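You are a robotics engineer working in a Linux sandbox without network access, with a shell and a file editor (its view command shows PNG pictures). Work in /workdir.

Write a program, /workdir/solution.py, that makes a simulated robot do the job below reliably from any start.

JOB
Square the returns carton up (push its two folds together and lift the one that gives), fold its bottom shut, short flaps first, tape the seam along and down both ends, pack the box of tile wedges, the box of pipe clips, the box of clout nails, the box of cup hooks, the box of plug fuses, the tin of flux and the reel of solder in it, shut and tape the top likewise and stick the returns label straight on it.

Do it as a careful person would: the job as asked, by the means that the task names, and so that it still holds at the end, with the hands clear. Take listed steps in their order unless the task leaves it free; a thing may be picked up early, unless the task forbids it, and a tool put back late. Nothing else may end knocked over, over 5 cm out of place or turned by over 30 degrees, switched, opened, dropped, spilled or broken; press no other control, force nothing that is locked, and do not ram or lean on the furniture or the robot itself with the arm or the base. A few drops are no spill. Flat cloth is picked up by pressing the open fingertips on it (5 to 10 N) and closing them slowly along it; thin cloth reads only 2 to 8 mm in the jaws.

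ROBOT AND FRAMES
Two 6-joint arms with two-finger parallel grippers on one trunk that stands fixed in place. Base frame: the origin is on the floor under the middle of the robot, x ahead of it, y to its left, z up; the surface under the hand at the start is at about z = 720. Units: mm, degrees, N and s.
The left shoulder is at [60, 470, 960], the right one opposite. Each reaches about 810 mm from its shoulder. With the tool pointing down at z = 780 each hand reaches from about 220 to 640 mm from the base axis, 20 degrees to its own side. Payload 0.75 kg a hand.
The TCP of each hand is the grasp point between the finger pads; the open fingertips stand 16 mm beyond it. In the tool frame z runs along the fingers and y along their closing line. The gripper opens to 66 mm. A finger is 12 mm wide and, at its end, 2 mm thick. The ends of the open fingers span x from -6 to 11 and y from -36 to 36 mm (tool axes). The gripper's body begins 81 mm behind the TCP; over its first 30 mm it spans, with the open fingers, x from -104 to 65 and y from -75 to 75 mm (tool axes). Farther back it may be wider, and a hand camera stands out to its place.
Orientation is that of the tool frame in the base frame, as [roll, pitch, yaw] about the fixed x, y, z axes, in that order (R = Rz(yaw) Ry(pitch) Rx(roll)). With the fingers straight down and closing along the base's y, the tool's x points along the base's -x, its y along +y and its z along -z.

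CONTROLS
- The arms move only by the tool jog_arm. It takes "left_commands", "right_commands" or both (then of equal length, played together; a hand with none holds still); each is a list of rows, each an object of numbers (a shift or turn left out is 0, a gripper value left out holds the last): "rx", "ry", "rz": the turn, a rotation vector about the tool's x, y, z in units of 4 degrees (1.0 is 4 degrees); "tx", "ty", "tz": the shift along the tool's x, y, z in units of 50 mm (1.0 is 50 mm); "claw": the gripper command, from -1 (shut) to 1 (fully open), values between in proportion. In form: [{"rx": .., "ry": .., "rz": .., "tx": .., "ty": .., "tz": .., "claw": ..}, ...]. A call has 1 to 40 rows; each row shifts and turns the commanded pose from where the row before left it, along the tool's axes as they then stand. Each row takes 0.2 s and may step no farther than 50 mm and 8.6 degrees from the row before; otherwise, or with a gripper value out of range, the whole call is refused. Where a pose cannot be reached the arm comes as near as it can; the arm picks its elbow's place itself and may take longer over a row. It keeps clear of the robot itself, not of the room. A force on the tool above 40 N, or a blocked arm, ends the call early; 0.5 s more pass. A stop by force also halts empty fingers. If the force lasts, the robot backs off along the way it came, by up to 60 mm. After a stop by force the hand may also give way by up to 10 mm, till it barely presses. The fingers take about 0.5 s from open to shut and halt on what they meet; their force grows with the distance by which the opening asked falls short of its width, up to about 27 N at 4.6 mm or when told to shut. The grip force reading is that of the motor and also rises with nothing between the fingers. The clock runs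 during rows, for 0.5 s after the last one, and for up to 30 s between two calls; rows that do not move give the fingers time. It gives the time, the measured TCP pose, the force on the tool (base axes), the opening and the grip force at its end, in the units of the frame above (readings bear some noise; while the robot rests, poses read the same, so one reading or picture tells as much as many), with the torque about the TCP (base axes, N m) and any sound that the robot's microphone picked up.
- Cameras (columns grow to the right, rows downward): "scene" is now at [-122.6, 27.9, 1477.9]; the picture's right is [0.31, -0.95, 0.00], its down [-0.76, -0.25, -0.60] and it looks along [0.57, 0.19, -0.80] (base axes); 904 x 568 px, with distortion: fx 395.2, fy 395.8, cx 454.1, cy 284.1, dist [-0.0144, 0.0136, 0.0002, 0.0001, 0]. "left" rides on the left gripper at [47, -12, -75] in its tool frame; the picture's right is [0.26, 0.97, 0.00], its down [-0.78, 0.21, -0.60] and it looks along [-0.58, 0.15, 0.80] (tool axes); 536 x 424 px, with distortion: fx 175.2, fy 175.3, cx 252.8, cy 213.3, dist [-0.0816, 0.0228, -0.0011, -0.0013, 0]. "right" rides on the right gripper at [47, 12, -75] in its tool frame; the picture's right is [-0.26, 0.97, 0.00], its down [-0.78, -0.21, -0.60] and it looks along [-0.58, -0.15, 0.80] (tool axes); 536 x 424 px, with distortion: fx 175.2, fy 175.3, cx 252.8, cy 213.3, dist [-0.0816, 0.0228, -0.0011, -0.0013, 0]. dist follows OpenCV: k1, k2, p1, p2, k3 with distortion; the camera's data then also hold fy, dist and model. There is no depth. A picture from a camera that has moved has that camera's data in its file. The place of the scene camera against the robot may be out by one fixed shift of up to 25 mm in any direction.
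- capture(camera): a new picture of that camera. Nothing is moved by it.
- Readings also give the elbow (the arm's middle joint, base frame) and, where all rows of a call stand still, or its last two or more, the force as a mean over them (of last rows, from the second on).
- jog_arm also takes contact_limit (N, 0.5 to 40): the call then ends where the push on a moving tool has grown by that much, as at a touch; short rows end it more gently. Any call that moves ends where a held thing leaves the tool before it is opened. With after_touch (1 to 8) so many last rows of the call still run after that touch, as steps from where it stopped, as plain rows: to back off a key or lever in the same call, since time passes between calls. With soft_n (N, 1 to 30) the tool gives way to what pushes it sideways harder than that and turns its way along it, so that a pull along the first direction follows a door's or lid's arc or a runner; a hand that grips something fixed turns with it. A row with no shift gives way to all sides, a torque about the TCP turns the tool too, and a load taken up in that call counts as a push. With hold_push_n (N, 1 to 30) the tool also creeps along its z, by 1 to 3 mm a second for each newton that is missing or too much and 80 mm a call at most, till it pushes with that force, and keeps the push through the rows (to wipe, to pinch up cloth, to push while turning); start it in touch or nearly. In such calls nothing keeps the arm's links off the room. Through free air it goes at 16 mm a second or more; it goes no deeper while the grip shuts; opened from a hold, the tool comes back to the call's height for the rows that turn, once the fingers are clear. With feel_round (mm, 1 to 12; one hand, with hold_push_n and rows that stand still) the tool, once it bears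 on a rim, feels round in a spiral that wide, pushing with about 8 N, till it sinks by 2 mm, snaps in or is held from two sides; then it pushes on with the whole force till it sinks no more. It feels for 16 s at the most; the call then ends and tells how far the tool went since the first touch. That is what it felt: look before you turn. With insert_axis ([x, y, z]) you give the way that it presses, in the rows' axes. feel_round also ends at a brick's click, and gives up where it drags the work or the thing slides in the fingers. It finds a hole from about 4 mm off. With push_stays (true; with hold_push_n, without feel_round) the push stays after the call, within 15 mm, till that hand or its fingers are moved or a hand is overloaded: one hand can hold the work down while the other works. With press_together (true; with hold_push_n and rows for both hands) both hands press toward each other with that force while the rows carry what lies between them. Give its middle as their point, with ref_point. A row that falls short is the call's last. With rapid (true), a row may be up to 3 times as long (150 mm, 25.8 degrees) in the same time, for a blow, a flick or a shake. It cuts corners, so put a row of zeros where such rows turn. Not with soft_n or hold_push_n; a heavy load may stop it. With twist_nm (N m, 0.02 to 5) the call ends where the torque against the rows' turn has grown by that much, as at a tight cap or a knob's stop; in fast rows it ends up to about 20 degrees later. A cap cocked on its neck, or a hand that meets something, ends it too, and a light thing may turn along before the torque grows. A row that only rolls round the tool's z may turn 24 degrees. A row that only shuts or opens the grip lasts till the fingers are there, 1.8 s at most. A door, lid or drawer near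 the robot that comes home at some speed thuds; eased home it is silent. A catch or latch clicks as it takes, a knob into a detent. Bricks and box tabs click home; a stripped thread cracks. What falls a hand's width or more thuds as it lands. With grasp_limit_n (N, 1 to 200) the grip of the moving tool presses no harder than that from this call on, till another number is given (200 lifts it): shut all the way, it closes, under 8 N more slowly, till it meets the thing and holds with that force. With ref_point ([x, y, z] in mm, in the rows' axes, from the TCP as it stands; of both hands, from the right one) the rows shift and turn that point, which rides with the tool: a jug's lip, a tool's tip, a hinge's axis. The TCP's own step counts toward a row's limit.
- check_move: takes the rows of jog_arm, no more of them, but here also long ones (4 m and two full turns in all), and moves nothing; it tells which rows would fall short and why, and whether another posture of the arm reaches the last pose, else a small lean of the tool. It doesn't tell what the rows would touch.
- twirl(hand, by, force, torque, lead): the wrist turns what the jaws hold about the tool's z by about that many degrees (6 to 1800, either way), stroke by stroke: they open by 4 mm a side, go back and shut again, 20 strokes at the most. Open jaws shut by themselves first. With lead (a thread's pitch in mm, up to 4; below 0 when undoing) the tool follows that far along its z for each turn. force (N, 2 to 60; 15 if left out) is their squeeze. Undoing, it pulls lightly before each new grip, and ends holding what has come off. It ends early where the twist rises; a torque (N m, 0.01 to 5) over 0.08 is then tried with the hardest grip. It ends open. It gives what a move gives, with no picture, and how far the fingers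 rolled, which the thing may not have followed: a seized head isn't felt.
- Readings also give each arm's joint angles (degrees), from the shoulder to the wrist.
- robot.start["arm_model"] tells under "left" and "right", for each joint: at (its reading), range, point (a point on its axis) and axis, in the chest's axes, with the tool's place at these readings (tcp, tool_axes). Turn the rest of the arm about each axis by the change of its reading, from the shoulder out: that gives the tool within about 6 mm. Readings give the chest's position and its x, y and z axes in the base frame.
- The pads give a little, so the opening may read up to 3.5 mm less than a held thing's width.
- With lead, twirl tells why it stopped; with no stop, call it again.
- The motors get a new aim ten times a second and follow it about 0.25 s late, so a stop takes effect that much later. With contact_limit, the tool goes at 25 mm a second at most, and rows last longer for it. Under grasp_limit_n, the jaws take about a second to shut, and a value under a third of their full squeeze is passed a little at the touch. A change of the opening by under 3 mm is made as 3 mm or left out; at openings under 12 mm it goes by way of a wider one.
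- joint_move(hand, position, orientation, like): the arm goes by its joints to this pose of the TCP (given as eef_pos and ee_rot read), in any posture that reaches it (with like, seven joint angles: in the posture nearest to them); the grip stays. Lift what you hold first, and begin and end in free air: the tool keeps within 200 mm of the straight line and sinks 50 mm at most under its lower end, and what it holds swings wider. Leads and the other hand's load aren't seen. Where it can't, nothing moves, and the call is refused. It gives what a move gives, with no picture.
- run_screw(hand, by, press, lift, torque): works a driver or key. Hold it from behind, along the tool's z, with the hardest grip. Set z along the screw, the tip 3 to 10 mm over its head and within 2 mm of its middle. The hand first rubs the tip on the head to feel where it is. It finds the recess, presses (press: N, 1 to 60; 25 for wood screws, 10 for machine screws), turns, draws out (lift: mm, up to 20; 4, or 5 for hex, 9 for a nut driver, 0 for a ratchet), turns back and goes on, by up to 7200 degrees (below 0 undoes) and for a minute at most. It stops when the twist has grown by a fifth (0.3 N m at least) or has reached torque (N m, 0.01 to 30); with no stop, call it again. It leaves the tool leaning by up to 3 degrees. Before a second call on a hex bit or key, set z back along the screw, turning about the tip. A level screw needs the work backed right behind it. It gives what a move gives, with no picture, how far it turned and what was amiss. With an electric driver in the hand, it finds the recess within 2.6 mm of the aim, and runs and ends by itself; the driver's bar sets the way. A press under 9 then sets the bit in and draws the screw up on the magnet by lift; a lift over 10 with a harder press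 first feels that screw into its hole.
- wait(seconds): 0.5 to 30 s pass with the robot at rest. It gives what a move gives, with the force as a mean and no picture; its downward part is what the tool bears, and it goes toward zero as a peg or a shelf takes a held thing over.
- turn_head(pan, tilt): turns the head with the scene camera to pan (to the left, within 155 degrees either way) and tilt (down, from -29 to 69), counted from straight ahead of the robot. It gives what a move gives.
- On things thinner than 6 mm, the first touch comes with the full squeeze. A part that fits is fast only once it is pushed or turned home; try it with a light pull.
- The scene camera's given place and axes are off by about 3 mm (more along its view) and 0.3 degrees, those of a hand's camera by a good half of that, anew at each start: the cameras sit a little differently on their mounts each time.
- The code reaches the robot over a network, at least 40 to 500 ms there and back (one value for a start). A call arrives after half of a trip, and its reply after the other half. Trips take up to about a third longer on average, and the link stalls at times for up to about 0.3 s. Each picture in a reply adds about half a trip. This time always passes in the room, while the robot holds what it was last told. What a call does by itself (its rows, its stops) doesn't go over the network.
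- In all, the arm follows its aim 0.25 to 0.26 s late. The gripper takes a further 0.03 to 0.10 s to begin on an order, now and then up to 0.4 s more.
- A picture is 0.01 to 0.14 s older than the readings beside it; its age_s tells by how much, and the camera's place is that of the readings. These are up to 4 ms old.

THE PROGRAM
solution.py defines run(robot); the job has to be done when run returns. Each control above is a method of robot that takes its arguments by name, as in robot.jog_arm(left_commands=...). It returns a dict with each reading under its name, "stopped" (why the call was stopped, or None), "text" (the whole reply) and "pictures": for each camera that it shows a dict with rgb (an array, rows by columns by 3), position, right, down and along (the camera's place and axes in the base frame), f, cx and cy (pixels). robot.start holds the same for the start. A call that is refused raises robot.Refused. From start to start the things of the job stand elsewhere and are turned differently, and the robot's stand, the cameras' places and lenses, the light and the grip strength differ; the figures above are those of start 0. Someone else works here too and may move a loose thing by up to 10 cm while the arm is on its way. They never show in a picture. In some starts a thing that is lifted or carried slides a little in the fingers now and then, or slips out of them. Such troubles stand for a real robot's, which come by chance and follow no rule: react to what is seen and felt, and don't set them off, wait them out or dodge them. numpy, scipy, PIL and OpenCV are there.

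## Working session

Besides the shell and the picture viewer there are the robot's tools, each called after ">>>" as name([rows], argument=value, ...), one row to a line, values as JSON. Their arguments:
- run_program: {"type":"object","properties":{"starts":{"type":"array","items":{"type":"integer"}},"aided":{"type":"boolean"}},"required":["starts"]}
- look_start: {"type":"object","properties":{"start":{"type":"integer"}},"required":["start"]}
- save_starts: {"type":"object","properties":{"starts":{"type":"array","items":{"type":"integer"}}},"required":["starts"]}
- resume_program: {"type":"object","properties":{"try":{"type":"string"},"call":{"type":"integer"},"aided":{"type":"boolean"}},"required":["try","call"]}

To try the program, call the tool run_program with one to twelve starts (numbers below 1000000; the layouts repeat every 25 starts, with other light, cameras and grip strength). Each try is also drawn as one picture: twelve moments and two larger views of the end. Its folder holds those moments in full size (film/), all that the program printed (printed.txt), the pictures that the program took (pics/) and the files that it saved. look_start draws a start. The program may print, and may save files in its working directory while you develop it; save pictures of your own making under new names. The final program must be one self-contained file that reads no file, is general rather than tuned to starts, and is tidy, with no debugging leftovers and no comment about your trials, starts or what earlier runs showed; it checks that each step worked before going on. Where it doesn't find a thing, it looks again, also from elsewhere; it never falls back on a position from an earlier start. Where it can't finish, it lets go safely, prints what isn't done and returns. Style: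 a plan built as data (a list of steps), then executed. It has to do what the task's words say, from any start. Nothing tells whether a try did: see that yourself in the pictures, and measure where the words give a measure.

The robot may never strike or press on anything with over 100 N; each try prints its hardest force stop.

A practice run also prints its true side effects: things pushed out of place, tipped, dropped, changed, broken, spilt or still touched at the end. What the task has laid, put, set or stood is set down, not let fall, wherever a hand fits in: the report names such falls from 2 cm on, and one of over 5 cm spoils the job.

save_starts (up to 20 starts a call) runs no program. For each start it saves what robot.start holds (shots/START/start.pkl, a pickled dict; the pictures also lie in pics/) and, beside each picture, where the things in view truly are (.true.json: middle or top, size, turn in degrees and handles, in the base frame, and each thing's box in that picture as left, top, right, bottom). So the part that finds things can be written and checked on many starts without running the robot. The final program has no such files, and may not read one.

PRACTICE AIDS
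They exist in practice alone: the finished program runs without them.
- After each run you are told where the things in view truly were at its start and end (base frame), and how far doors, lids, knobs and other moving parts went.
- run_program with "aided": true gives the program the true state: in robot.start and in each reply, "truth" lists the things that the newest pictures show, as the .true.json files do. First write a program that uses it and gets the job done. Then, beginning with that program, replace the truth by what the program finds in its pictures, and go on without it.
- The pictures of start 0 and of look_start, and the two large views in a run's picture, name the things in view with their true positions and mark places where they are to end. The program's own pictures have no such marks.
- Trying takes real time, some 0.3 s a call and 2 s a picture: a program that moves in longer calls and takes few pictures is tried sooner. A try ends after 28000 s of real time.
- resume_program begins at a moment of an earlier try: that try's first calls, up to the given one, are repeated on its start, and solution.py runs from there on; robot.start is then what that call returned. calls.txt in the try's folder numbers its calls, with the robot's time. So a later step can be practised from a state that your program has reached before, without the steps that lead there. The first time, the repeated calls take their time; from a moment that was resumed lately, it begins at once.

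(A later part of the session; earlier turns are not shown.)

>>> run_program(starts=[270,271,272,273,274,275,276,277,278,279,289,292], aided=true)

```text
start 270: the program ran to its end; ended at 1437 s after 432 calls; force stops 0; side effects: none; picture: runs/116_start270/film.png
truly, at the start (base frame, mm): returns carton middle [329.0, 11.0, 722.0], turned -88.0 degrees; box of tile wedges middle [434.0, 236.0, 738.0], turned 92.0 degrees; returns carton inside top [285.0, 9.0, 808.0], turned -88.0 degrees; box of pipe clips middle [295.0, 248.0, 737.0], turned -156.0 degrees; box of clout nails middle [416.0, 351.0, 736.0], turned -171.0 degrees; box of cup hooks middle [307.0, 368.0, 734.0], turned -60.0 degrees; box of plug fuses middle [552.0, 350.0, 731.0], turned 67.0 degrees; tin of flux middle [569.0, 253.0, 737.0], turned -105.0 degrees; reel of solder middle [589.0, 110.0, 734.0], turned 4.0 degrees; returns label middle [712.0, -249.0, 795.0], turned -87.0 degrees; returns carton front bottom flap middle [236.0, 7.0, 722.0], turned to 0.0 degrees (shut 90.0, open 0.0); returns carton left bottom flap middle [238.0, 42.0, 729.0], turned to 0.0 degrees (shut 90.0, open 0.0); returns carton left wall middle [328.0, 46.0, 729.0], turned to 2.0 degrees (shut 90.0, open 0.0); returns carton back wall middle [336.0, -159.0, 732.0], turned to 178.0 degrees (shut 90.0, open 0.0); returns carton back bottom flap middle [242.0, -163.0, 732.0], turned to 0.0 degrees (shut 90.0, open 0.0); returns carton left top flap middle [418.0, 49.0, 729.0], turned to 0.0 degrees (shut 90.0, open 0.0)
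truly, at the end (base frame, mm): returns carton middle [449.0, 20.0, 772.0], turned -28.0 degrees; reel of solder middle [428.0, -24.0, 767.0], turned 24.0 degrees; returns label middle [393.0, -98.0, 825.0], turned -118.0 degrees; red tape gun middle [542.0, -422.0, 749.0], turned 14.0 degrees; returns carton back wall middle [374.0, -136.0, 772.0], turned to 92.3 degrees (shut 90.0, open 0.0); returns carton back top flap middle [394.0, -98.0, 823.0], turned to 90.1 degrees (shut 90.0, open 0.0)
truly, parts that move: returns carton front bottom flap turns from 90 (shut) to 0 (open) degrees: 0 at the start, -1.5 to 90.4 on the way, 90 at the end; returns carton left bottom flap turns from 90 (shut) to 0 (open) degrees: 0 at the start, 0 to 144.3 on the way, 89.7 at the end; returns carton left wall turns from 90 (shut) to 0 (open) degrees: 2 at the start, 2 to 135 on the way, 87.7 at the end; returns carton back wall turns from 90 (shut) to 0 (open) degrees: 178 at the start, 45 to 178 on the way, 92.3 at the end; returns carton back bottom flap turns from 90 (shut) to 0 (open) degrees: 0 at the start, -4.5 to 90.3 on the way, 90 at the end; returns carton left top flap turns from 90 (shut) to 0 (open) degrees: 0 at the start, 0 to 158 on the way, 96.4 at the end; returns carton front top flap turns from 90 (shut) to 0 (open) degrees: 0 at the start, 0 to 90.4 on the way, 90.2 at the end; returns carton back top flap turns from 90 (shut) to 0 (open) degrees: 0 at the start, -0.7 to 90.3 on the way, 90.1 at the end
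pack the box of tile wedges: the box of tile wedges is not where it was
done

start 271: the program ran to its end; ended at 1455 s after 438 calls; force stops 0; side effects: none; picture: runs/116_start271/film.png
truly, at the start (base frame, mm): returns carton middle [307.0, -8.0, 722.0], turned -81.0 degrees; box of tile wedges middle [490.0, 320.0, 738.0], turned 22.0 degrees; returns carton inside top [263.0, -15.0, 808.0], turned -81.0 degrees; box of pipe clips middle [306.0, 271.0, 737.0], turned -166.0 degrees; box of clout nails middle [350.0, 359.0, 736.0], turned -95.0 degrees; box of cup hooks middle [274.0, 368.0, 734.0], turned -71.0 degrees; box of plug fuses middle [610.0, 153.0, 731.0], turned 16.0 degrees; tin of flux middle [597.0, 299.0, 737.0], turned -162.0 degrees; reel of solder middle [485.0, 209.0, 734.0], turned 25.0 degrees; returns label middle [711.0, -259.0, 795.0], turned -77.0 degrees; returns carton left wall middle [301.0, 27.0, 729.0], turned to 2.0 degrees (shut 90.0, open 0.0); returns carton front top flap middle [400.0, 7.0, 722.0], turned to 0.0 degrees (shut 90.0, open 0.0); returns carton left top flap middle [390.0, 41.0, 729.0], turned to 0.0 degrees (shut 90.0, open 0.0); returns carton back wall middle [334.0, -175.0, 732.0], turned to 178.0 degrees (shut 90.0, open 0.0); returns carton back top flap middle [427.0, -160.0, 732.0], turned to 0.0 degrees (shut 90.0, open 0.0); returns carton left bottom flap middle [212.0, 12.0, 729.0], turned to 0.0 degrees (shut 90.0, open 0.0)
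truly, at the end (base frame, mm): returns carton middle [452.0, 27.0, 772.0], turned -27.0 degrees; reel of solder middle [433.0, -20.0, 767.0], turned 32.0 degrees; returns label middle [394.0, -92.0, 825.0], turned -118.0 degrees; red tape gun middle [471.0, -345.0, 749.0], turned -10.0 degrees; returns carton back wall middle [378.0, -130.0, 772.0], turned to 92.3 degrees (shut 90.0, open 0.0)
truly, parts that move: returns carton left wall turns from 90 (shut) to 0 (open) degrees: 2 at the start, 2 to 135 on the way, 87.7 at the end; returns carton front top flap turns from 90 (shut) to 0 (open) degrees: 0 at the start, 0 to 90.5 on the way, 90.2 at the end; returns carton left top flap turns from 90 (shut) to 0 (open) degrees: 0 at the start, 0 to 160.2 on the way, 97.8 at the end; returns carton back wall turns from 90 (shut) to 0 (open) degrees: 178 at the start, 45 to 178 on the way, 92.3 at the end; returns carton back top flap turns from 90 (shut) to 0 (open) degrees: 0 at the start, -1.2 to 90.3 on the way, 90 at the end; returns carton left bottom flap turns from 90 (shut) to 0 (open) degrees: 0 at the start, 0 to 148 on the way, 89.7 at the end; returns carton back bottom flap turns from 90 (shut) to 0 (open) degrees: 0 at the start, -3 to 90.3 on the way, 90 at the end; returns carton front bottom flap turns from 90 (shut) to 0 (open) degrees: 0 at the start, -1.5 to 90.3 on the way, 90 at the end
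done

start 272: the program ran to its end; ended at 1412 s after 479 calls; force stops 0; side effects: none; picture: runs/116_start272/film.png
truly, at the start (base frame, mm): returns carton middle [390.0, 25.0, 722.0], turned -90.0 degrees; box of tile wedges middle [628.0, 104.0, 738.0], turned 7.0 degrees; returns carton inside top [345.0, 25.0, 808.0], turned -90.0 degrees; box of pipe clips middle [264.0, 228.0, 737.0], turned 49.0 degrees; box of clout nails middle [357.0, 407.0, 736.0], turned -176.0 degrees; box of cup hooks middle [274.0, 394.0, 734.0], turned 108.0 degrees; box of plug fuses middle [506.0, 284.0, 731.0], turned 103.0 degrees; tin of flux middle [501.0, 398.0, 737.0], turned 55.0 degrees; reel of solder middle [628.0, 247.0, 734.0], turned -166.0 degrees; returns label middle [615.0, -295.0, 795.0], turned -90.0 degrees; returns carton left wall middle [390.0, 60.0, 729.0], turned to 2.0 degrees (shut 90.0, open 0.0); returns carton front bottom flap middle [296.0, 25.0, 722.0], turned to 0.0 degrees (shut 90.0, open 0.0); returns carton left bottom flap middle [300.0, 60.0, 729.0], turned to 0.0 degrees (shut 90.0, open 0.0); returns carton back wall middle [390.0, -145.0, 732.0], turned to 178.0 degrees (shut 90.0, open 0.0); returns carton back bottom flap middle [296.0, -145.0, 732.0], turned to 0.0 degrees (shut 90.0, open 0.0); returns carton left top flap middle [480.0, 60.0, 729.0], turned to 0.0 degrees (shut 90.0, open 0.0)
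truly, at the end (base frame, mm): returns carton middle [467.0, 15.0, 772.0], turned -27.0 degrees; reel of solder middle [447.0, -33.0, 767.0], turned -177.0 degrees; returns label middle [403.0, -99.0, 825.0], turned -118.0 degrees; red tape gun middle [429.0, -425.0, 749.0], turned 10.0 degrees; returns carton back wall middle [383.0, -137.0, 772.0], turned to 88.1 degrees (shut 90.0, open 0.0); returns carton back top flap middle [402.0, -99.0, 823.0], turned to 90.0 degrees (shut 90.0, open 0.0)
truly, parts that move: returns carton left wall turns from 90 (shut) to 0 (open) degrees: 2 at the start, 2 to 135 on the way, 91.9 at the end; returns carton front bottom flap turns from 90 (shut) to 0 (open) degrees: 0 at the start, -1.4 to 90.3 on the way, 90 at the end; returns carton left bottom flap turns from 90 (shut) to 0 (open) degrees: 0 at the start, 0 to 147.1 on the way, 89.7 at the end; returns carton back wall turns from 90 (shut) to 0 (open) degrees: 178 at the start, 45 to 178 on the way, 88.1 at the end; returns carton back bottom flap turns from 90 (shut) to 0 (open) degrees: 0 at the start, -5.2 to 90.3 on the way, 90 at the end; returns carton left top flap turns from 90 (shut) to 0 (open) degrees: 0 at the start, 0 to 156.4 on the way, 95.4 at the end; returns carton front top flap turns from 90 (shut) to 0 (open) degrees: 0 at the start, -0.2 to 90.8 on the way, 90.2 at the end; returns carton back top flap turns from 90 (shut) to 0 (open) degrees: 0 at the start, -1.1 to 90.4 on the way, 90 at the end
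tape the bottom: the tape does not cover the seam
done

start 273: the program ran to its end; ended at 1380 s after 471 calls; force stops 0; side effects: none; picture: runs/116_start273/film.png
truly, at the start (base frame, mm): returns carton middle [397.0, -17.0, 722.0], turned -95.0 degrees; box of tile wedges middle [331.0, 373.0, 738.0], turned 72.0 degrees; returns carton inside top [353.0, -13.0, 808.0], turned -95.0 degrees; box of pipe clips middle [265.0, 270.0, 737.0], turned -27.0 degrees; box of clout nails middle [363.0, 238.0, 736.0], turned 118.0 degrees; box of cup hooks middle [581.0, 244.0, 734.0], turned -53.0 degrees; box of plug fuses middle [478.0, 238.0, 731.0], turned -150.0 degrees; tin of flux middle [522.0, 341.0, 737.0], turned 135.0 degrees; reel of solder middle [615.0, 60.0, 734.0], turned 101.0 degrees; returns label middle [638.0, -261.0, 795.0], turned -89.0 degrees; returns carton front bottom flap middle [304.0, -9.0, 722.0], turned to 0.0 degrees (shut 90.0, open 0.0); returns carton left bottom flap middle [310.0, 26.0, 729.0], turned to 0.0 degrees (shut 90.0, open 0.0); returns carton back bottom flap middle [289.0, -178.0, 732.0], turned to 0.0 degrees (shut 90.0, open 0.0); returns carton left wall middle [400.0, 18.0, 729.0], turned to 2.0 degrees (shut 90.0, open 0.0); returns carton back wall middle [382.0, -186.0, 732.0], turned to 178.0 degrees (shut 90.0, open 0.0); returns carton front top flap middle [491.0, -25.0, 722.0], turned to 0.0 degrees (shut 90.0, open 0.0)
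truly, at the end (base frame, mm): returns carton middle [453.0, 22.0, 772.0], turned -28.0 degrees; reel of solder middle [438.0, -23.0, 767.0], turned 108.0 degrees; returns label middle [395.0, -93.0, 825.0], turned -118.0 degrees; red tape gun middle [437.0, -375.0, 749.0], turned 5.0 degrees; returns carton back wall middle [379.0, -134.0, 772.0], turned to 92.2 degrees (shut 90.0, open 0.0); returns carton back top flap middle [399.0, -96.0, 823.0], turned to 90.0 degrees (shut 90.0, open 0.0)
truly, parts that move: returns carton front bottom flap turns from 90 (shut) to 0 (open) degrees: 0 at the start, -1.5 to 90.3 on the way, 90 at the end; returns carton left bottom flap turns from 90 (shut) to 0 (open) degrees: 0 at the start, 0 to 148.3 on the way, 89.7 at the end; returns carton back bottom flap turns from 90 (shut) to 0 (open) degrees: 0 at the start, -6.8 to 90.3 on the way, 90 at the end; returns carton left wall turns from 90 (shut) to 0 (open) degrees: 2 at the start, 2 to 135 on the way, 87.8 at the end; returns carton back wall turns from 90 (shut) to 0 (open) degrees: 178 at the start, 45 to 178 on the way, 92.2 at the end; returns carton front top flap turns from 90 (shut) to 0 (open) degrees: 0 at the start, 0 to 90.5 on the way, 90.2 at the end; returns carton back top flap turns from 90 (shut) to 0 (open) degrees: 0 at the start, -1.8 to 90.3 on the way, 90 at the end; returns carton left top flap turns from 90 (shut) to 0 (open) degrees: 0 at the start, 0 to 160.4 on the way, 98 at the end
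done

start 274: the program ran to its end; ended at 1497 s after 515 calls; force stops 0; side effects: none; picture: runs/116_start274/film.png
truly, at the start (base frame, mm): returns carton middle [370.0, -33.0, 722.0], turned -103.0 degrees; box of tile wedges middle [571.0, 1.0, 738.0], turned 155.0 degrees; returns carton inside top [327.0, -23.0, 808.0], turned -103.0 degrees; box of pipe clips middle [235.0, 214.0, 737.0], turned -99.0 degrees; box of clout nails middle [431.0, 156.0, 736.0], turned 48.0 degrees; box of cup hooks middle [240.0, 308.0, 734.0], turned -21.0 degrees; box of plug fuses middle [569.0, 111.0, 731.0], turned -104.0 degrees; tin of flux middle [587.0, 187.0, 737.0], turned 177.0 degrees; reel of solder middle [549.0, 264.0, 734.0], turned 111.0 degrees; returns label middle [548.0, -317.0, 795.0], turned -58.0 degrees; returns carton back wall middle [333.0, -199.0, 732.0], turned to 178.0 degrees (shut 90.0, open 0.0); returns carton back bottom flap middle [242.0, -179.0, 732.0], turned to 0.0 degrees (shut 90.0, open 0.0); returns carton left wall middle [378.0, 1.0, 729.0], turned to 2.0 degrees (shut 90.0, open 0.0); returns carton back top flap middle [425.0, -219.0, 732.0], turned to 0.0 degrees (shut 90.0, open 0.0); returns carton front bottom flap middle [279.0, -13.0, 722.0], turned to 0.0 degrees (shut 90.0, open 0.0); returns carton left bottom flap middle [290.0, 21.0, 729.0], turned to 0.0 degrees (shut 90.0, open 0.0)
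truly, at the end (base frame, mm): returns carton middle [456.0, 16.0, 772.0], turned -28.0 degrees; reel of solder middle [437.0, -24.0, 767.0], turned 109.0 degrees; returns label middle [401.0, -98.0, 825.0], turned -118.0 degrees; red tape gun middle [351.0, -501.0, 749.0], turned 4.0 degrees; label feeder middle [570.0, -303.0, 757.0], turned -58.0 degrees; returns carton back wall middle [381.0, -140.0, 772.0], turned to 92.2 degrees (shut 90.0, open 0.0); returns carton back top flap middle [401.0, -102.0, 823.0], turned to 89.9 degrees (shut 90.0, open 0.0)
truly, parts that move: returns carton back wall turns from 90 (shut) to 0 (open) degrees: 178 at the start, 45 to 178 on the way, 92.2 at the end; returns carton back bottom flap turns from 90 (shut) to 0 (open) degrees: 0 at the start, -7.6 to 90.3 on the way, 90 at the end; returns carton left wall turns from 90 (shut) to 0 (open) degrees: 2 at the start, 2 to 135 on the way, 87.8 at the end; returns carton back top flap turns from 90 (shut) to 0 (open) degrees: 0 at the start, -0.6 to 90.4 on the way, 89.9 at the end; returns carton front bottom flap turns from 90 (shut) to 0 (open) degrees: 0 at the start, -1.5 to 90.3 on the way, 90 at the end; returns carton left bottom flap turns from 90 (shut) to 0 (open) degrees: 0 at the start, 0 to 146.2 on the way, 89.7 at the end; returns carton left top flap turns from 90 (shut) to 0 (open) degrees: 0 at the start, 0 to 161.5 on the way, 98.7 at the end; returns carton front top flap turns from 90 (shut) to 0 (open) degrees: 0 at the start, 0 to 90.5 on the way, 90.2 at the end
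lay the flat carton where it can open: the flat carton does not lie where it can be opened
pack the box of tile wedges: the left hand cannot reach [581.  29. 752.]
pack the box of pipe clips: the left hand finds no room at [238. 308. 745.]
pack the box of pipe clips: the left hand finds no room at [238. 308. 745.]
done

start 275: the program ran to its end; ended at 1459 s after 448 calls; force stops 0; side effects: none; picture: runs/116_start275/film.png
truly, at the start (base frame, mm): returns carton middle [318.0, -11.0, 722.0], turned -79.0 degrees; box of tile wedges middle [567.0, 162.0, 738.0], turned 11.0 degrees; returns carton inside top [274.0, -20.0, 808.0], turned -79.0 degrees; box of pipe clips middle [280.0, 210.0, 737.0], turned 10.0 degrees; box of clout nails middle [457.0, 198.0, 736.0], turned 13.0 degrees; box of cup hooks middle [284.0, 342.0, 734.0], turned -62.0 degrees; box of plug fuses middle [534.0, -17.0, 731.0], turned -28.0 degrees; tin of flux middle [488.0, 361.0, 737.0], turned 29.0 degrees; reel of solder middle [594.0, 268.0, 734.0], turned -48.0 degrees; returns label middle [708.0, -230.0, 795.0], turned -99.0 degrees; returns carton front bottom flap middle [226.0, -29.0, 722.0], turned to 0.0 degrees (shut 90.0, open 0.0); returns carton left wall middle [311.0, 23.0, 729.0], turned to 2.0 degrees (shut 90.0, open 0.0); returns carton left bottom flap middle [223.0, 6.0, 729.0], turned to 0.0 degrees (shut 90.0, open 0.0); returns carton back wall middle [351.0, -178.0, 732.0], turned to 178.0 degrees (shut 90.0, open 0.0); returns carton back bottom flap middle [259.0, -196.0, 732.0], turned to 0.0 degrees (shut 90.0, open 0.0); returns carton left top flap middle [399.0, 41.0, 729.0], turned to 0.0 degrees (shut 90.0,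 open 0.0)
truly, at the end (base frame, mm): returns carton middle [450.0, 68.0, 772.0], turned -19.0 degrees; reel of solder middle [441.0, 25.0, 767.0], turned -63.0 degrees; returns label middle [414.0, -59.0, 825.0], turned -108.0 degrees; red tape gun middle [453.0, -404.0, 749.0], turned 17.0 degrees
truly, parts that move: returns carton front bottom flap turns from 90 (shut) to 0 (open) degrees: 0 at the start, -1.5 to 90.3 on the way, 90 at the end; returns carton left wall turns from 90 (shut) to 0 (open) degrees: 2 at the start, 2 to 135 on the way, 87.9 at the end; returns carton left bottom flap turns from 90 (shut) to 0 (open) degrees: 0 at the start, 0 to 144.8 on the way, 89.7 at the end; returns carton back wall turns from 90 (shut) to 0 (open) degrees: 178 at the start, 45 to 178 on the way, 92.1 at the end; returns carton back bottom flap turns from 90 (shut) to 0 (open) degrees: 0 at the start, -2.7 to 90.3 on the way, 90 at the end; returns carton left top flap turns from 90 (shut) to 0 (open) degrees: 0 at the start, 0 to 159.5 on the way, 97.2 at the end; returns carton front top flap turns from 90 (shut) to 0 (open) degrees: 0 at the start, 0 to 90.5 on the way, 90.2 at the end; returns carton back top flap turns from 90 (shut) to 0 (open) degrees: 0 at the start, -1 to 90.3 on the way, 90.1 at the end
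done

start 276: the program ran to its end; ended at 1422 s after 479 calls; force stops 0; side effects: none; picture: runs/116_start276/film.png
truly, at the start (base frame, mm): returns carton middle [350.0, -133.0, 722.0], turned -90.0 degrees; box of tile wedges middle [618.0, 193.0, 738.0], turned 79.0 degrees; returns carton inside top [305.0, -133.0, 808.0], turned -90.0 degrees; box of pipe clips middle [267.0, 169.0, 737.0], turned 97.0 degrees; box of clout nails middle [582.0, -34.0, 736.0], turned 42.0 degrees; box of cup hooks middle [373.0, 196.0, 734.0], turned 40.0 degrees; box of plug fuses middle [477.0, 251.0, 731.0], turned -128.0 degrees; tin of flux middle [318.0, 57.0, 737.0], turned 131.0 degrees; reel of solder middle [390.0, 280.0, 734.0], turned -3.0 degrees; returns label middle [676.0, -369.0, 795.0], turned -117.0 degrees; returns carton back top flap middle [444.0, -302.0, 732.0], turned to 0.0 degrees (shut 90.0, open 0.0); returns carton back wall middle [351.0, -303.0, 732.0], turned to 178.0 degrees (shut 90.0, open 0.0); returns carton front top flap middle [443.0, -132.0, 722.0], turned to 0.0 degrees (shut 90.0, open 0.0); returns carton left top flap middle [439.0, -97.0, 729.0], turned to 0.0 degrees (shut 90.0, open 0.0); returns carton left wall middle [349.0, -98.0, 729.0], turned to 2.0 degrees (shut 90.0, open 0.0); returns carton back bottom flap middle [257.0, -303.0, 732.0], turned to 0.0 degrees (shut 90.0, open 0.0)
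truly, at the end (base frame, mm): returns carton middle [450.0, 21.0, 772.0], turned -28.0 degrees; reel of solder middle [431.0, -29.0, 771.0], turned 1.0 degrees; returns label middle [401.0, -99.0, 825.0], turned -119.0 degrees; red tape gun middle [412.0, -493.0, 749.0], turned 24.0 degrees; returns carton back wall middle [375.0, -135.0, 772.0], turned to 92.3 degrees (shut 90.0, open 0.0); returns carton back top flap middle [395.0, -97.0, 823.0], turned to 90.1 degrees (shut 90.0, open 0.0)
truly, parts that move: returns carton back top flap turns from 90 (shut) to 0 (open) degrees: 0 at the start, -0.7 to 90.3 on the way, 90.1 at the end; returns carton back wall turns from 90 (shut) to 0 (open) degrees: 178 at the start, 45 to 178 on the way, 92.3 at the end; returns carton front top flap turns from 90 (shut) to 0 (open) degrees: 0 at the start, 0 to 90.4 on the way, 90.2 at the end; returns carton left top flap turns from 90 (shut) to 0 (open) degrees: 0 at the start, 0 to 154.9 on the way, 94.5 at the end; returns carton left wall turns from 90 (shut) to 0 (open) degrees: 2 at the start, 2 to 135 on the way, 87.7 at the end; returns carton back bottom flap turns from 90 (shut) to 0 (open) degrees: 0 at the start, -2.6 to 90.3 on the way, 90 at the end; returns carton left bottom flap turns from 90 (shut) to 0 (open) degrees: 0 at the start, 0 to 143.4 on the way, 89.9 at the end; returns carton front bottom flap turns from 90 (shut) to 0 (open) degrees: 0 at the start, -1.5 to 90.3 on the way, 90 at the end
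done

start 277: the program ran to its end; ended at 1503 s after 460 calls; force stops 0; side effects: none; picture: runs/116_start277/film.png
truly, at the start (base frame, mm): returns carton middle [398.0, 5.0, 722.0], turned -114.0 degrees; box of tile wedges middle [542.0, 326.0, 738.0], turned 3.0 degrees; returns carton inside top [357.0, 23.0, 808.0], turned -114.0 degrees; box of pipe clips middle [308.0, 270.0, 737.0], turned 152.0 degrees; box of clout nails middle [574.0, 236.0, 736.0], turned -168.0 degrees; box of cup hooks middle [286.0, 371.0, 734.0], turned -157.0 degrees; box of plug fuses middle [406.0, 217.0, 731.0], turned -111.0 degrees; tin of flux middle [550.0, 415.0, 737.0], turned -80.0 degrees; reel of solder middle [417.0, 332.0, 734.0], turned 102.0 degrees; returns label middle [713.0, -268.0, 795.0], turned -61.0 degrees; returns carton left wall middle [412.0, 38.0, 729.0], turned to 2.0 degrees (shut 90.0, open 0.0); returns carton left bottom flap middle [329.0, 73.0, 729.0], turned to 0.0 degrees (shut 90.0, open 0.0); returns carton front bottom flap middle [312.0, 43.0, 722.0], turned to 0.0 degrees (shut 90.0, open 0.0); returns carton back wall middle [330.0, -150.0, 732.0], turned to 178.0 degrees (shut 90.0, open 0.0); returns carton left top flap middle [494.0, 2.0, 729.0], turned to 0.0 degrees (shut 90.0, open 0.0); returns carton front top flap middle [484.0, -32.0, 722.0], turned to 0.0 degrees (shut 90.0, open 0.0)
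truly, at the end (base frame, mm): returns carton middle [455.0, 21.0, 772.0], turned -28.0 degrees; reel of solder middle [436.0, -28.0, 767.0], turned 92.0 degrees; returns label middle [401.0, -94.0, 825.0], turned -117.0 degrees; red tape gun middle [412.0, -428.0, 749.0], turned 6.0 degrees; returns carton back wall middle [380.0, -135.0, 772.0], turned to 92.3 degrees (shut 90.0, open 0.0); returns carton back top flap middle [400.0, -97.0, 823.0], turned to 90.1 degrees (shut 90.0, open 0.0)
truly, parts that move: returns carton left wall turns from 90 (shut) to 0 (open) degrees: 2 at the start, 2 to 135 on the way, 87.7 at the end; returns carton left bottom flap turns from 90 (shut) to 0 (open) degrees: 0 at the start, 0 to 146.8 on the way, 89.7 at the end; returns carton front bottom flap turns from 90 (shut) to 0 (open) degrees: 0 at the start, -1.5 to 90.3 on the way, 90 at the end; returns carton back wall turns from 90 (shut) to 0 (open) degrees: 178 at the start, 45 to 178 on the way, 92.3 at the end; returns carton left top flap turns from 90 (shut) to 0 (open) degrees: 0 at the start, 0 to 157.3 on the way, 96 at the end; returns carton front top flap turns from 90 (shut) to 0 (open) degrees: 0 at the start, -0.2 to 90.4 on the way, 90.2 at the end; returns carton back top flap turns from 90 (shut) to 0 (open) degrees: 0 at the start, -0.2 to 90.3 on the way, 90.1 at the end; returns carton back bottom flap turns from 90 (shut) to 0 (open) degrees: 0 at the start, -7.2 to 90.3 on the way, 90 at the end
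lay the flat carton where it can open: the flat carton does not lie where it can be opened
pack the box of pipe clips: the box of pipe clips is not where it was
done

start 278: the program ran to its end; ended at 1441 s after 466 calls; force stops 0; side effects: none; picture: runs/116_start278/film.png
truly, at the start (base frame, mm): returns carton middle [363.0, -121.0, 722.0], turned -68.0 degrees; box of tile wedges middle [449.0, 102.0, 738.0], turned -177.0 degrees; returns carton inside top [321.0, -137.0, 808.0], turned -68.0 degrees; box of pipe clips middle [293.0, 108.0, 737.0], turned -24.0 degrees; box of clout nails middle [421.0, 309.0, 736.0], turned 18.0 degrees; box of cup hooks middle [321.0, 268.0, 734.0], turned -118.0 degrees; box of plug fuses middle [561.0, 236.0, 731.0], turned -153.0 degrees; tin of flux middle [541.0, -3.0, 737.0], turned -17.0 degrees; reel of solder middle [554.0, 100.0, 734.0], turned -3.0 degrees; returns label middle [716.0, -377.0, 795.0], turned -93.0 degrees; returns carton left wall middle [350.0, -88.0, 729.0], turned to 2.0 degrees (shut 90.0, open 0.0); returns carton left bottom flap middle [266.0, -122.0, 729.0], turned to 0.0 degrees (shut 90.0, open 0.0); returns carton front bottom flap middle [276.0, -156.0, 722.0], turned to 0.0 degrees (shut 90.0, open 0.0); returns carton left top flap middle [433.0, -54.0, 729.0], turned to 0.0 degrees (shut 90.0, open 0.0); returns carton front top flap middle [450.0, -85.0, 722.0], turned to 0.0 degrees (shut 90.0, open 0.0); returns carton back wall middle [426.0, -278.0, 732.0], turned to 178.0 degrees (shut 90.0, open 0.0)
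truly, at the end (base frame, mm): returns carton middle [452.0, 18.0, 772.0], turned -28.0 degrees; reel of solder middle [440.0, -24.0, 767.0], turned 0.0 degrees; returns label middle [394.0, -96.0, 825.0], turned -117.0 degrees; red tape gun middle [469.0, -480.0, 749.0], turned 21.0 degrees; returns carton back wall middle [377.0, -138.0, 772.0], turned to 92.3 degrees (shut 90.0, open 0.0); returns carton back top flap middle [397.0, -100.0, 823.0], turned to 90.1 degrees (shut 90.0, open 0.0)
truly, parts that move: returns carton left wall turns from 90 (shut) to 0 (open) degrees: 2 at the start, 2 to 135 on the way, 87.7 at the end; returns carton left bottom flap turns from 90 (shut) to 0 (open) degrees: 0 at the start, 0 to 145 on the way, 89.7 at the end; returns carton front bottom flap turns from 90 (shut) to 0 (open) degrees: 0 at the start, -1.5 to 90.3 on the way, 90 at the end; returns carton left top flap turns from 90 (shut) to 0 (open) degrees: 0 at the start, 0 to 160.2 on the way, 97.9 at the end; returns carton front top flap turns from 90 (shut) to 0 (open) degrees: 0 at the start, -0.1 to 90.5 on the way, 90.2 at the end; returns carton back wall turns from 90 (shut) to 0 (open) degrees: 178 at the start, 45 to 178 on the way, 92.3 at the end; returns carton back bottom flap turns from 90 (shut) to 0 (open) degrees: 0 at the start, -3.9 to 90.3 on the way, 90 at the end; returns carton back top flap turns from 90 (shut) to 0 (open) degrees: 0 at the start, -0.7 to 90.3 on the way, 90.1 at the end
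done

start 279: the program ran to its end; ended at 488 s after 176 calls; force stops 1, the hardest at 45 N; side effects: none; picture: runs/116_start279/film.png
truly, at the start (base frame, mm): returns carton middle [417.0, 23.0, 722.0], turned -87.0 degrees; box of tile wedges middle [434.0, 237.0, 738.0], turned 15.0 degrees; returns carton inside top [372.0, 20.0, 808.0], turned -87.0 degrees; box of pipe clips middle [242.0, 204.0, 737.0], turned -85.0 degrees; box of clout nails middle [574.0, 207.0, 736.0], turned -58.0 degrees; box of cup hooks middle [289.0, 372.0, 734.0], turned -17.0 degrees; box of plug fuses middle [609.0, 60.0, 731.0], turned 175.0 degrees; tin of flux middle [596.0, 373.0, 737.0], turned -129.0 degrees; reel of solder middle [403.0, 365.0, 734.0], turned 169.0 degrees; returns label middle [677.0, -321.0, 795.0], turned -55.0 degrees; returns carton front bottom flap middle [323.0, 18.0, 722.0], turned to 0.0 degrees (shut 90.0, open 0.0); returns carton left bottom flap middle [325.0, 53.0, 729.0], turned to 0.0 degrees (shut 90.0, open 0.0); returns carton back bottom flap middle [332.0, -152.0, 732.0], turned to 0.0 degrees (shut 90.0, open 0.0); returns carton left wall middle [415.0, 58.0, 729.0], turned to 2.0 degrees (shut 90.0, open 0.0); returns carton back wall middle [426.0, -147.0, 732.0], turned to 178.0 degrees (shut 90.0, open 0.0); returns carton left top flap middle [505.0, 63.0, 729.0], turned to 0.0 degrees (shut 90.0, open 0.0)
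truly, at the end (base frame, mm): box of tile wedges middle [584.0, 257.0, 738.0], turned -53.0 degrees; returns carton inside top [396.0, -1.0, 823.0], turned -88.0 degrees; box of pipe clips middle [496.0, 368.0, 737.0], turned -14.0 degrees; box of clout nails middle [278.0, 291.0, 736.0], turned -40.0 degrees; box of cup hooks middle [289.0, 372.0, 734.0], turned -17.0 degrees; box of plug fuses middle [445.0, 274.0, 731.0], turned 4.0 degrees; tin of flux middle [596.0, 373.0, 737.0], turned -129.0 degrees; reel of solder middle [403.0, 365.0, 734.0], turned 169.0 degrees; returns label middle [677.0, -321.0, 795.0], turned -55.0 degrees; red tape gun middle [417.0, -361.0, 749.0], turned 27.0 degrees; returns carton right bottom flap middle [360.0, -216.0, 764.0], turned to -0.6 degrees (shut 90.0, open 0.0); returns carton back bottom flap middle [355.0, -181.0, 767.0], turned to -0.2 degrees (shut 90.0, open 0.0); returns carton back wall middle [449.0, -177.0, 767.0], turned to 178.0 degrees (shut 90.0, open 0.0)
truly, parts that move: returns carton front bottom flap turns from 90 (shut) to 0 (open) degrees: 0 at the start, 0 to 7.3 on the way, 0.8 at the end; returns carton left bottom flap turns from 90 (shut) to 0 (open) degrees: 0 at the start, -6.7 to 0 on the way, -0.9 at the end; returns carton back bottom flap turns from 90 (shut) to 0 (open) degrees: 0 at the start, -3.1 to 0.1 on the way, -0.2 at the end; returns carton left wall turns from 90 (shut) to 0 (open) degrees: 2 at the start, 2 to 2 on the way, 2 at the end; returns carton back wall turns from 90 (shut) to 0 (open) degrees: 178 at the start, 178 to 178 on the way, 178 at the end; returns carton left top flap turns from 90 (shut) to 0 (open) degrees: 0 at the start, 0 to 0.1 on the way, 0.1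 at the end; returns carton front top flap turns from 90 (shut) to 0 (open) degrees: 0 at the start, 0 to 0.1 on the way, 0 at the end; returns carton back top flap turns from 90 (shut) to 0 (open) degrees: 0 at the start, 0 to 0.1 on the way, 0.1 at the end
square the carton up: the folds have not given
square the carton up: stopped in row 17 (right hand): the force on the tool passed its limit at 45 N (the readings are from after the stop); the commanded pose is now the measured one
square the carton up: there is no room to open the carton
square the carton up: there is no room to open the carton
square the carton up: there is no room to open the carton
FAILED at 3

start 289: the program ran to its end; ended at 1294 s after 450 calls; force stops 0; side effects: none; picture: runs/116_start289/film.png
truly, at the start (base frame, mm): returns carton middle [331.0, -51.0, 722.0], turned -87.0 degrees; box of tile wedges middle [336.0, 201.0, 738.0], turned -101.0 degrees; returns carton inside top [286.0, -54.0, 808.0], turned -87.0 degrees; box of pipe clips middle [238.0, 181.0, 737.0], turned 101.0 degrees; box of clout nails middle [425.0, 142.0, 736.0], turned 144.0 degrees; box of cup hooks middle [267.0, 300.0, 734.0], turned 127.0 degrees; box of plug fuses middle [522.0, 235.0, 731.0], turned -38.0 degrees; tin of flux middle [406.0, 307.0, 737.0], turned 176.0 degrees; reel of solder middle [575.0, 33.0, 734.0], turned -105.0 degrees; returns label middle [632.0, -312.0, 795.0], turned -106.0 degrees; returns carton left bottom flap middle [239.0, -22.0, 729.0], turned to 0.0 degrees (shut 90.0, open 0.0); returns carton left wall middle [329.0, -16.0, 729.0], turned to 2.0 degrees (shut 90.0, open 0.0); returns carton front bottom flap middle [237.0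, -57.0, 722.0], turned to 0.0 degrees (shut 90.0, open 0.0); returns carton left top flap middle [419.0, -11.0, 729.0], turned to 0.0 degrees (shut 90.0, open 0.0); returns carton back bottom flap middle [248.0, -227.0, 732.0], turned to 0.0 degrees (shut 90.0, open 0.0); returns carton back wall middle [341.0, -221.0, 732.0], turned to 178.0 degrees (shut 90.0, open 0.0)
truly, at the end (base frame, mm): returns carton middle [449.0, 20.0, 772.0], turned -28.0 degrees; returns carton inside top [408.0, -57.0, 728.0], turned -28.0 degrees; reel of solder middle [434.0, -29.0, 772.0], turned -54.0 degrees; returns label middle [394.0, -98.0, 825.0], turned -117.0 degrees; red tape gun middle [390.0, -451.0, 749.0], turned 11.0 degrees; returns carton back wall middle [374.0, -137.0, 772.0], turned to 92.3 degrees (shut 90.0, open 0.0); returns carton back top flap middle [394.0, -99.0, 823.0], turned to 90.0 degrees (shut 90.0, open 0.0)
truly, parts that move: returns carton left bottom flap turns from 90 (shut) to 0 (open) degrees: 0 at the start, 0 to 144.5 on the way, 89.7 at the end; returns carton left wall turns from 90 (shut) to 0 (open) degrees: 2 at the start, 2 to 135 on the way, 87.7 at the end; returns carton front bottom flap turns from 90 (shut) to 0 (open) degrees: 0 at the start, -1.5 to 90.3 on the way, 90 at the end; returns carton left top flap turns from 90 (shut) to 0 (open) degrees: 0 at the start, 0 to 156.1 on the way, 95.2 at the end; returns carton back bottom flap turns from 90 (shut) to 0 (open) degrees: 0 at the start, -3.7 to 90.3 on the way, 90 at the end; returns carton back wall turns from 90 (shut) to 0 (open) degrees: 178 at the start, 45 to 178 on the way, 92.3 at the end; returns carton back top flap turns from 90 (shut) to 0 (open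) degrees: 0 at the start, -1.1 to 90.3 on the way, 90 at the end; returns carton front top flap turns from 90 (shut) to 0 (open) degrees: 0 at the start, 0 to 90.4 on the way, 90.2 at the end
done

start 292: the program ran to its end; ended at 1603 s after 489 calls; force stops 0; side effects: none; picture: runs/116_start292/film.png
truly, at the start (base frame, mm): returns carton middle [393.0, 6.0, 722.0], turned -85.0 degrees; box of tile wedges middle [541.0, 310.0, 738.0], turned 14.0 degrees; returns carton inside top [349.0, 2.0, 808.0], turned -85.0 degrees; box of pipe clips middle [304.0, 206.0, 737.0], turned 12.0 degrees; box of clout nails middle [447.0, 200.0, 736.0], turned -147.0 degrees; box of cup hooks middle [313.0, 322.0, 734.0], turned 59.0 degrees; box of plug fuses middle [615.0, 91.0, 731.0], turned -62.0 degrees; tin of flux middle [546.0, 208.0, 737.0], turned 135.0 degrees; reel of solder middle [663.0, 191.0, 734.0], turned -93.0 degrees; returns label middle [654.0, -297.0, 795.0], turned -85.0 degrees; returns carton front bottom flap middle [300.0, -2.0, 722.0], turned to 0.0 degrees (shut 90.0, open 0.0); returns carton left bottom flap middle [300.0, 33.0, 729.0], turned to 0.0 degrees (shut 90.0, open 0.0); returns carton back bottom flap middle [314.0, -172.0, 732.0], turned to 0.0 degrees (shut 90.0, open 0.0); returns carton left wall middle [390.0, 41.0, 729.0], turned to 2.0 degrees (shut 90.0, open 0.0); returns carton back wall middle [407.0, -164.0, 732.0], turned to 178.0 degrees (shut 90.0, open 0.0); returns carton front top flap middle [487.0, 13.0, 722.0], turned to 0.0 degrees (shut 90.0, open 0.0)
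truly, at the end (base frame, mm): returns carton middle [448.0, 22.0, 772.0], turned -28.0 degrees; reel of solder middle [428.0, -18.0, 767.0], turned -78.0 degrees; returns label middle [388.0, -97.0, 825.0], turned -119.0 degrees; red tape gun middle [554.0, -475.0, 749.0], turned 10.0 degrees; returns carton back wall middle [373.0, -135.0, 772.0], turned to 92.2 degrees (shut 90.0, open 0.0); returns carton back top flap middle [393.0, -97.0, 823.0], turned to 89.9 degrees (shut 90.0, open 0.0)
truly, parts that move: returns carton front bottom flap turns from 90 (shut) to 0 (open) degrees: 0 at the start, -1.4 to 90.3 on the way, 90 at the end; returns carton left bottom flap turns from 90 (shut) to 0 (open) degrees: 0 at the start, 0 to 145.9 on the way, 89.7 at the end; returns carton back bottom flap turns from 90 (shut) to 0 (open) degrees: 0 at the start, -5 to 90.3 on the way, 90 at the end; returns carton left wall turns from 90 (shut) to 0 (open) degrees: 2 at the start, 2 to 135 on the way, 87.8 at the end; returns carton back wall turns from 90 (shut) to 0 (open) degrees: 178 at the start, 45 to 178 on the way, 92.2 at the end; returns carton front top flap turns from 90 (shut) to 0 (open) degrees: 0 at the start, 0 to 90.5 on the way, 90.2 at the end; returns carton left top flap turns from 90 (shut) to 0 (open) degrees: 0 at the start, 0 to 161.8 on the way, 98.9 at the end; returns carton back top flap turns from 90 (shut) to 0 (open) degrees: 0 at the start, -1.6 to 90.4 on the way, 89.9 at the end
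tape the bottom: the tape does not run down the far end
pack the box of pipe clips: the box of pipe clips is not where it was
done
```

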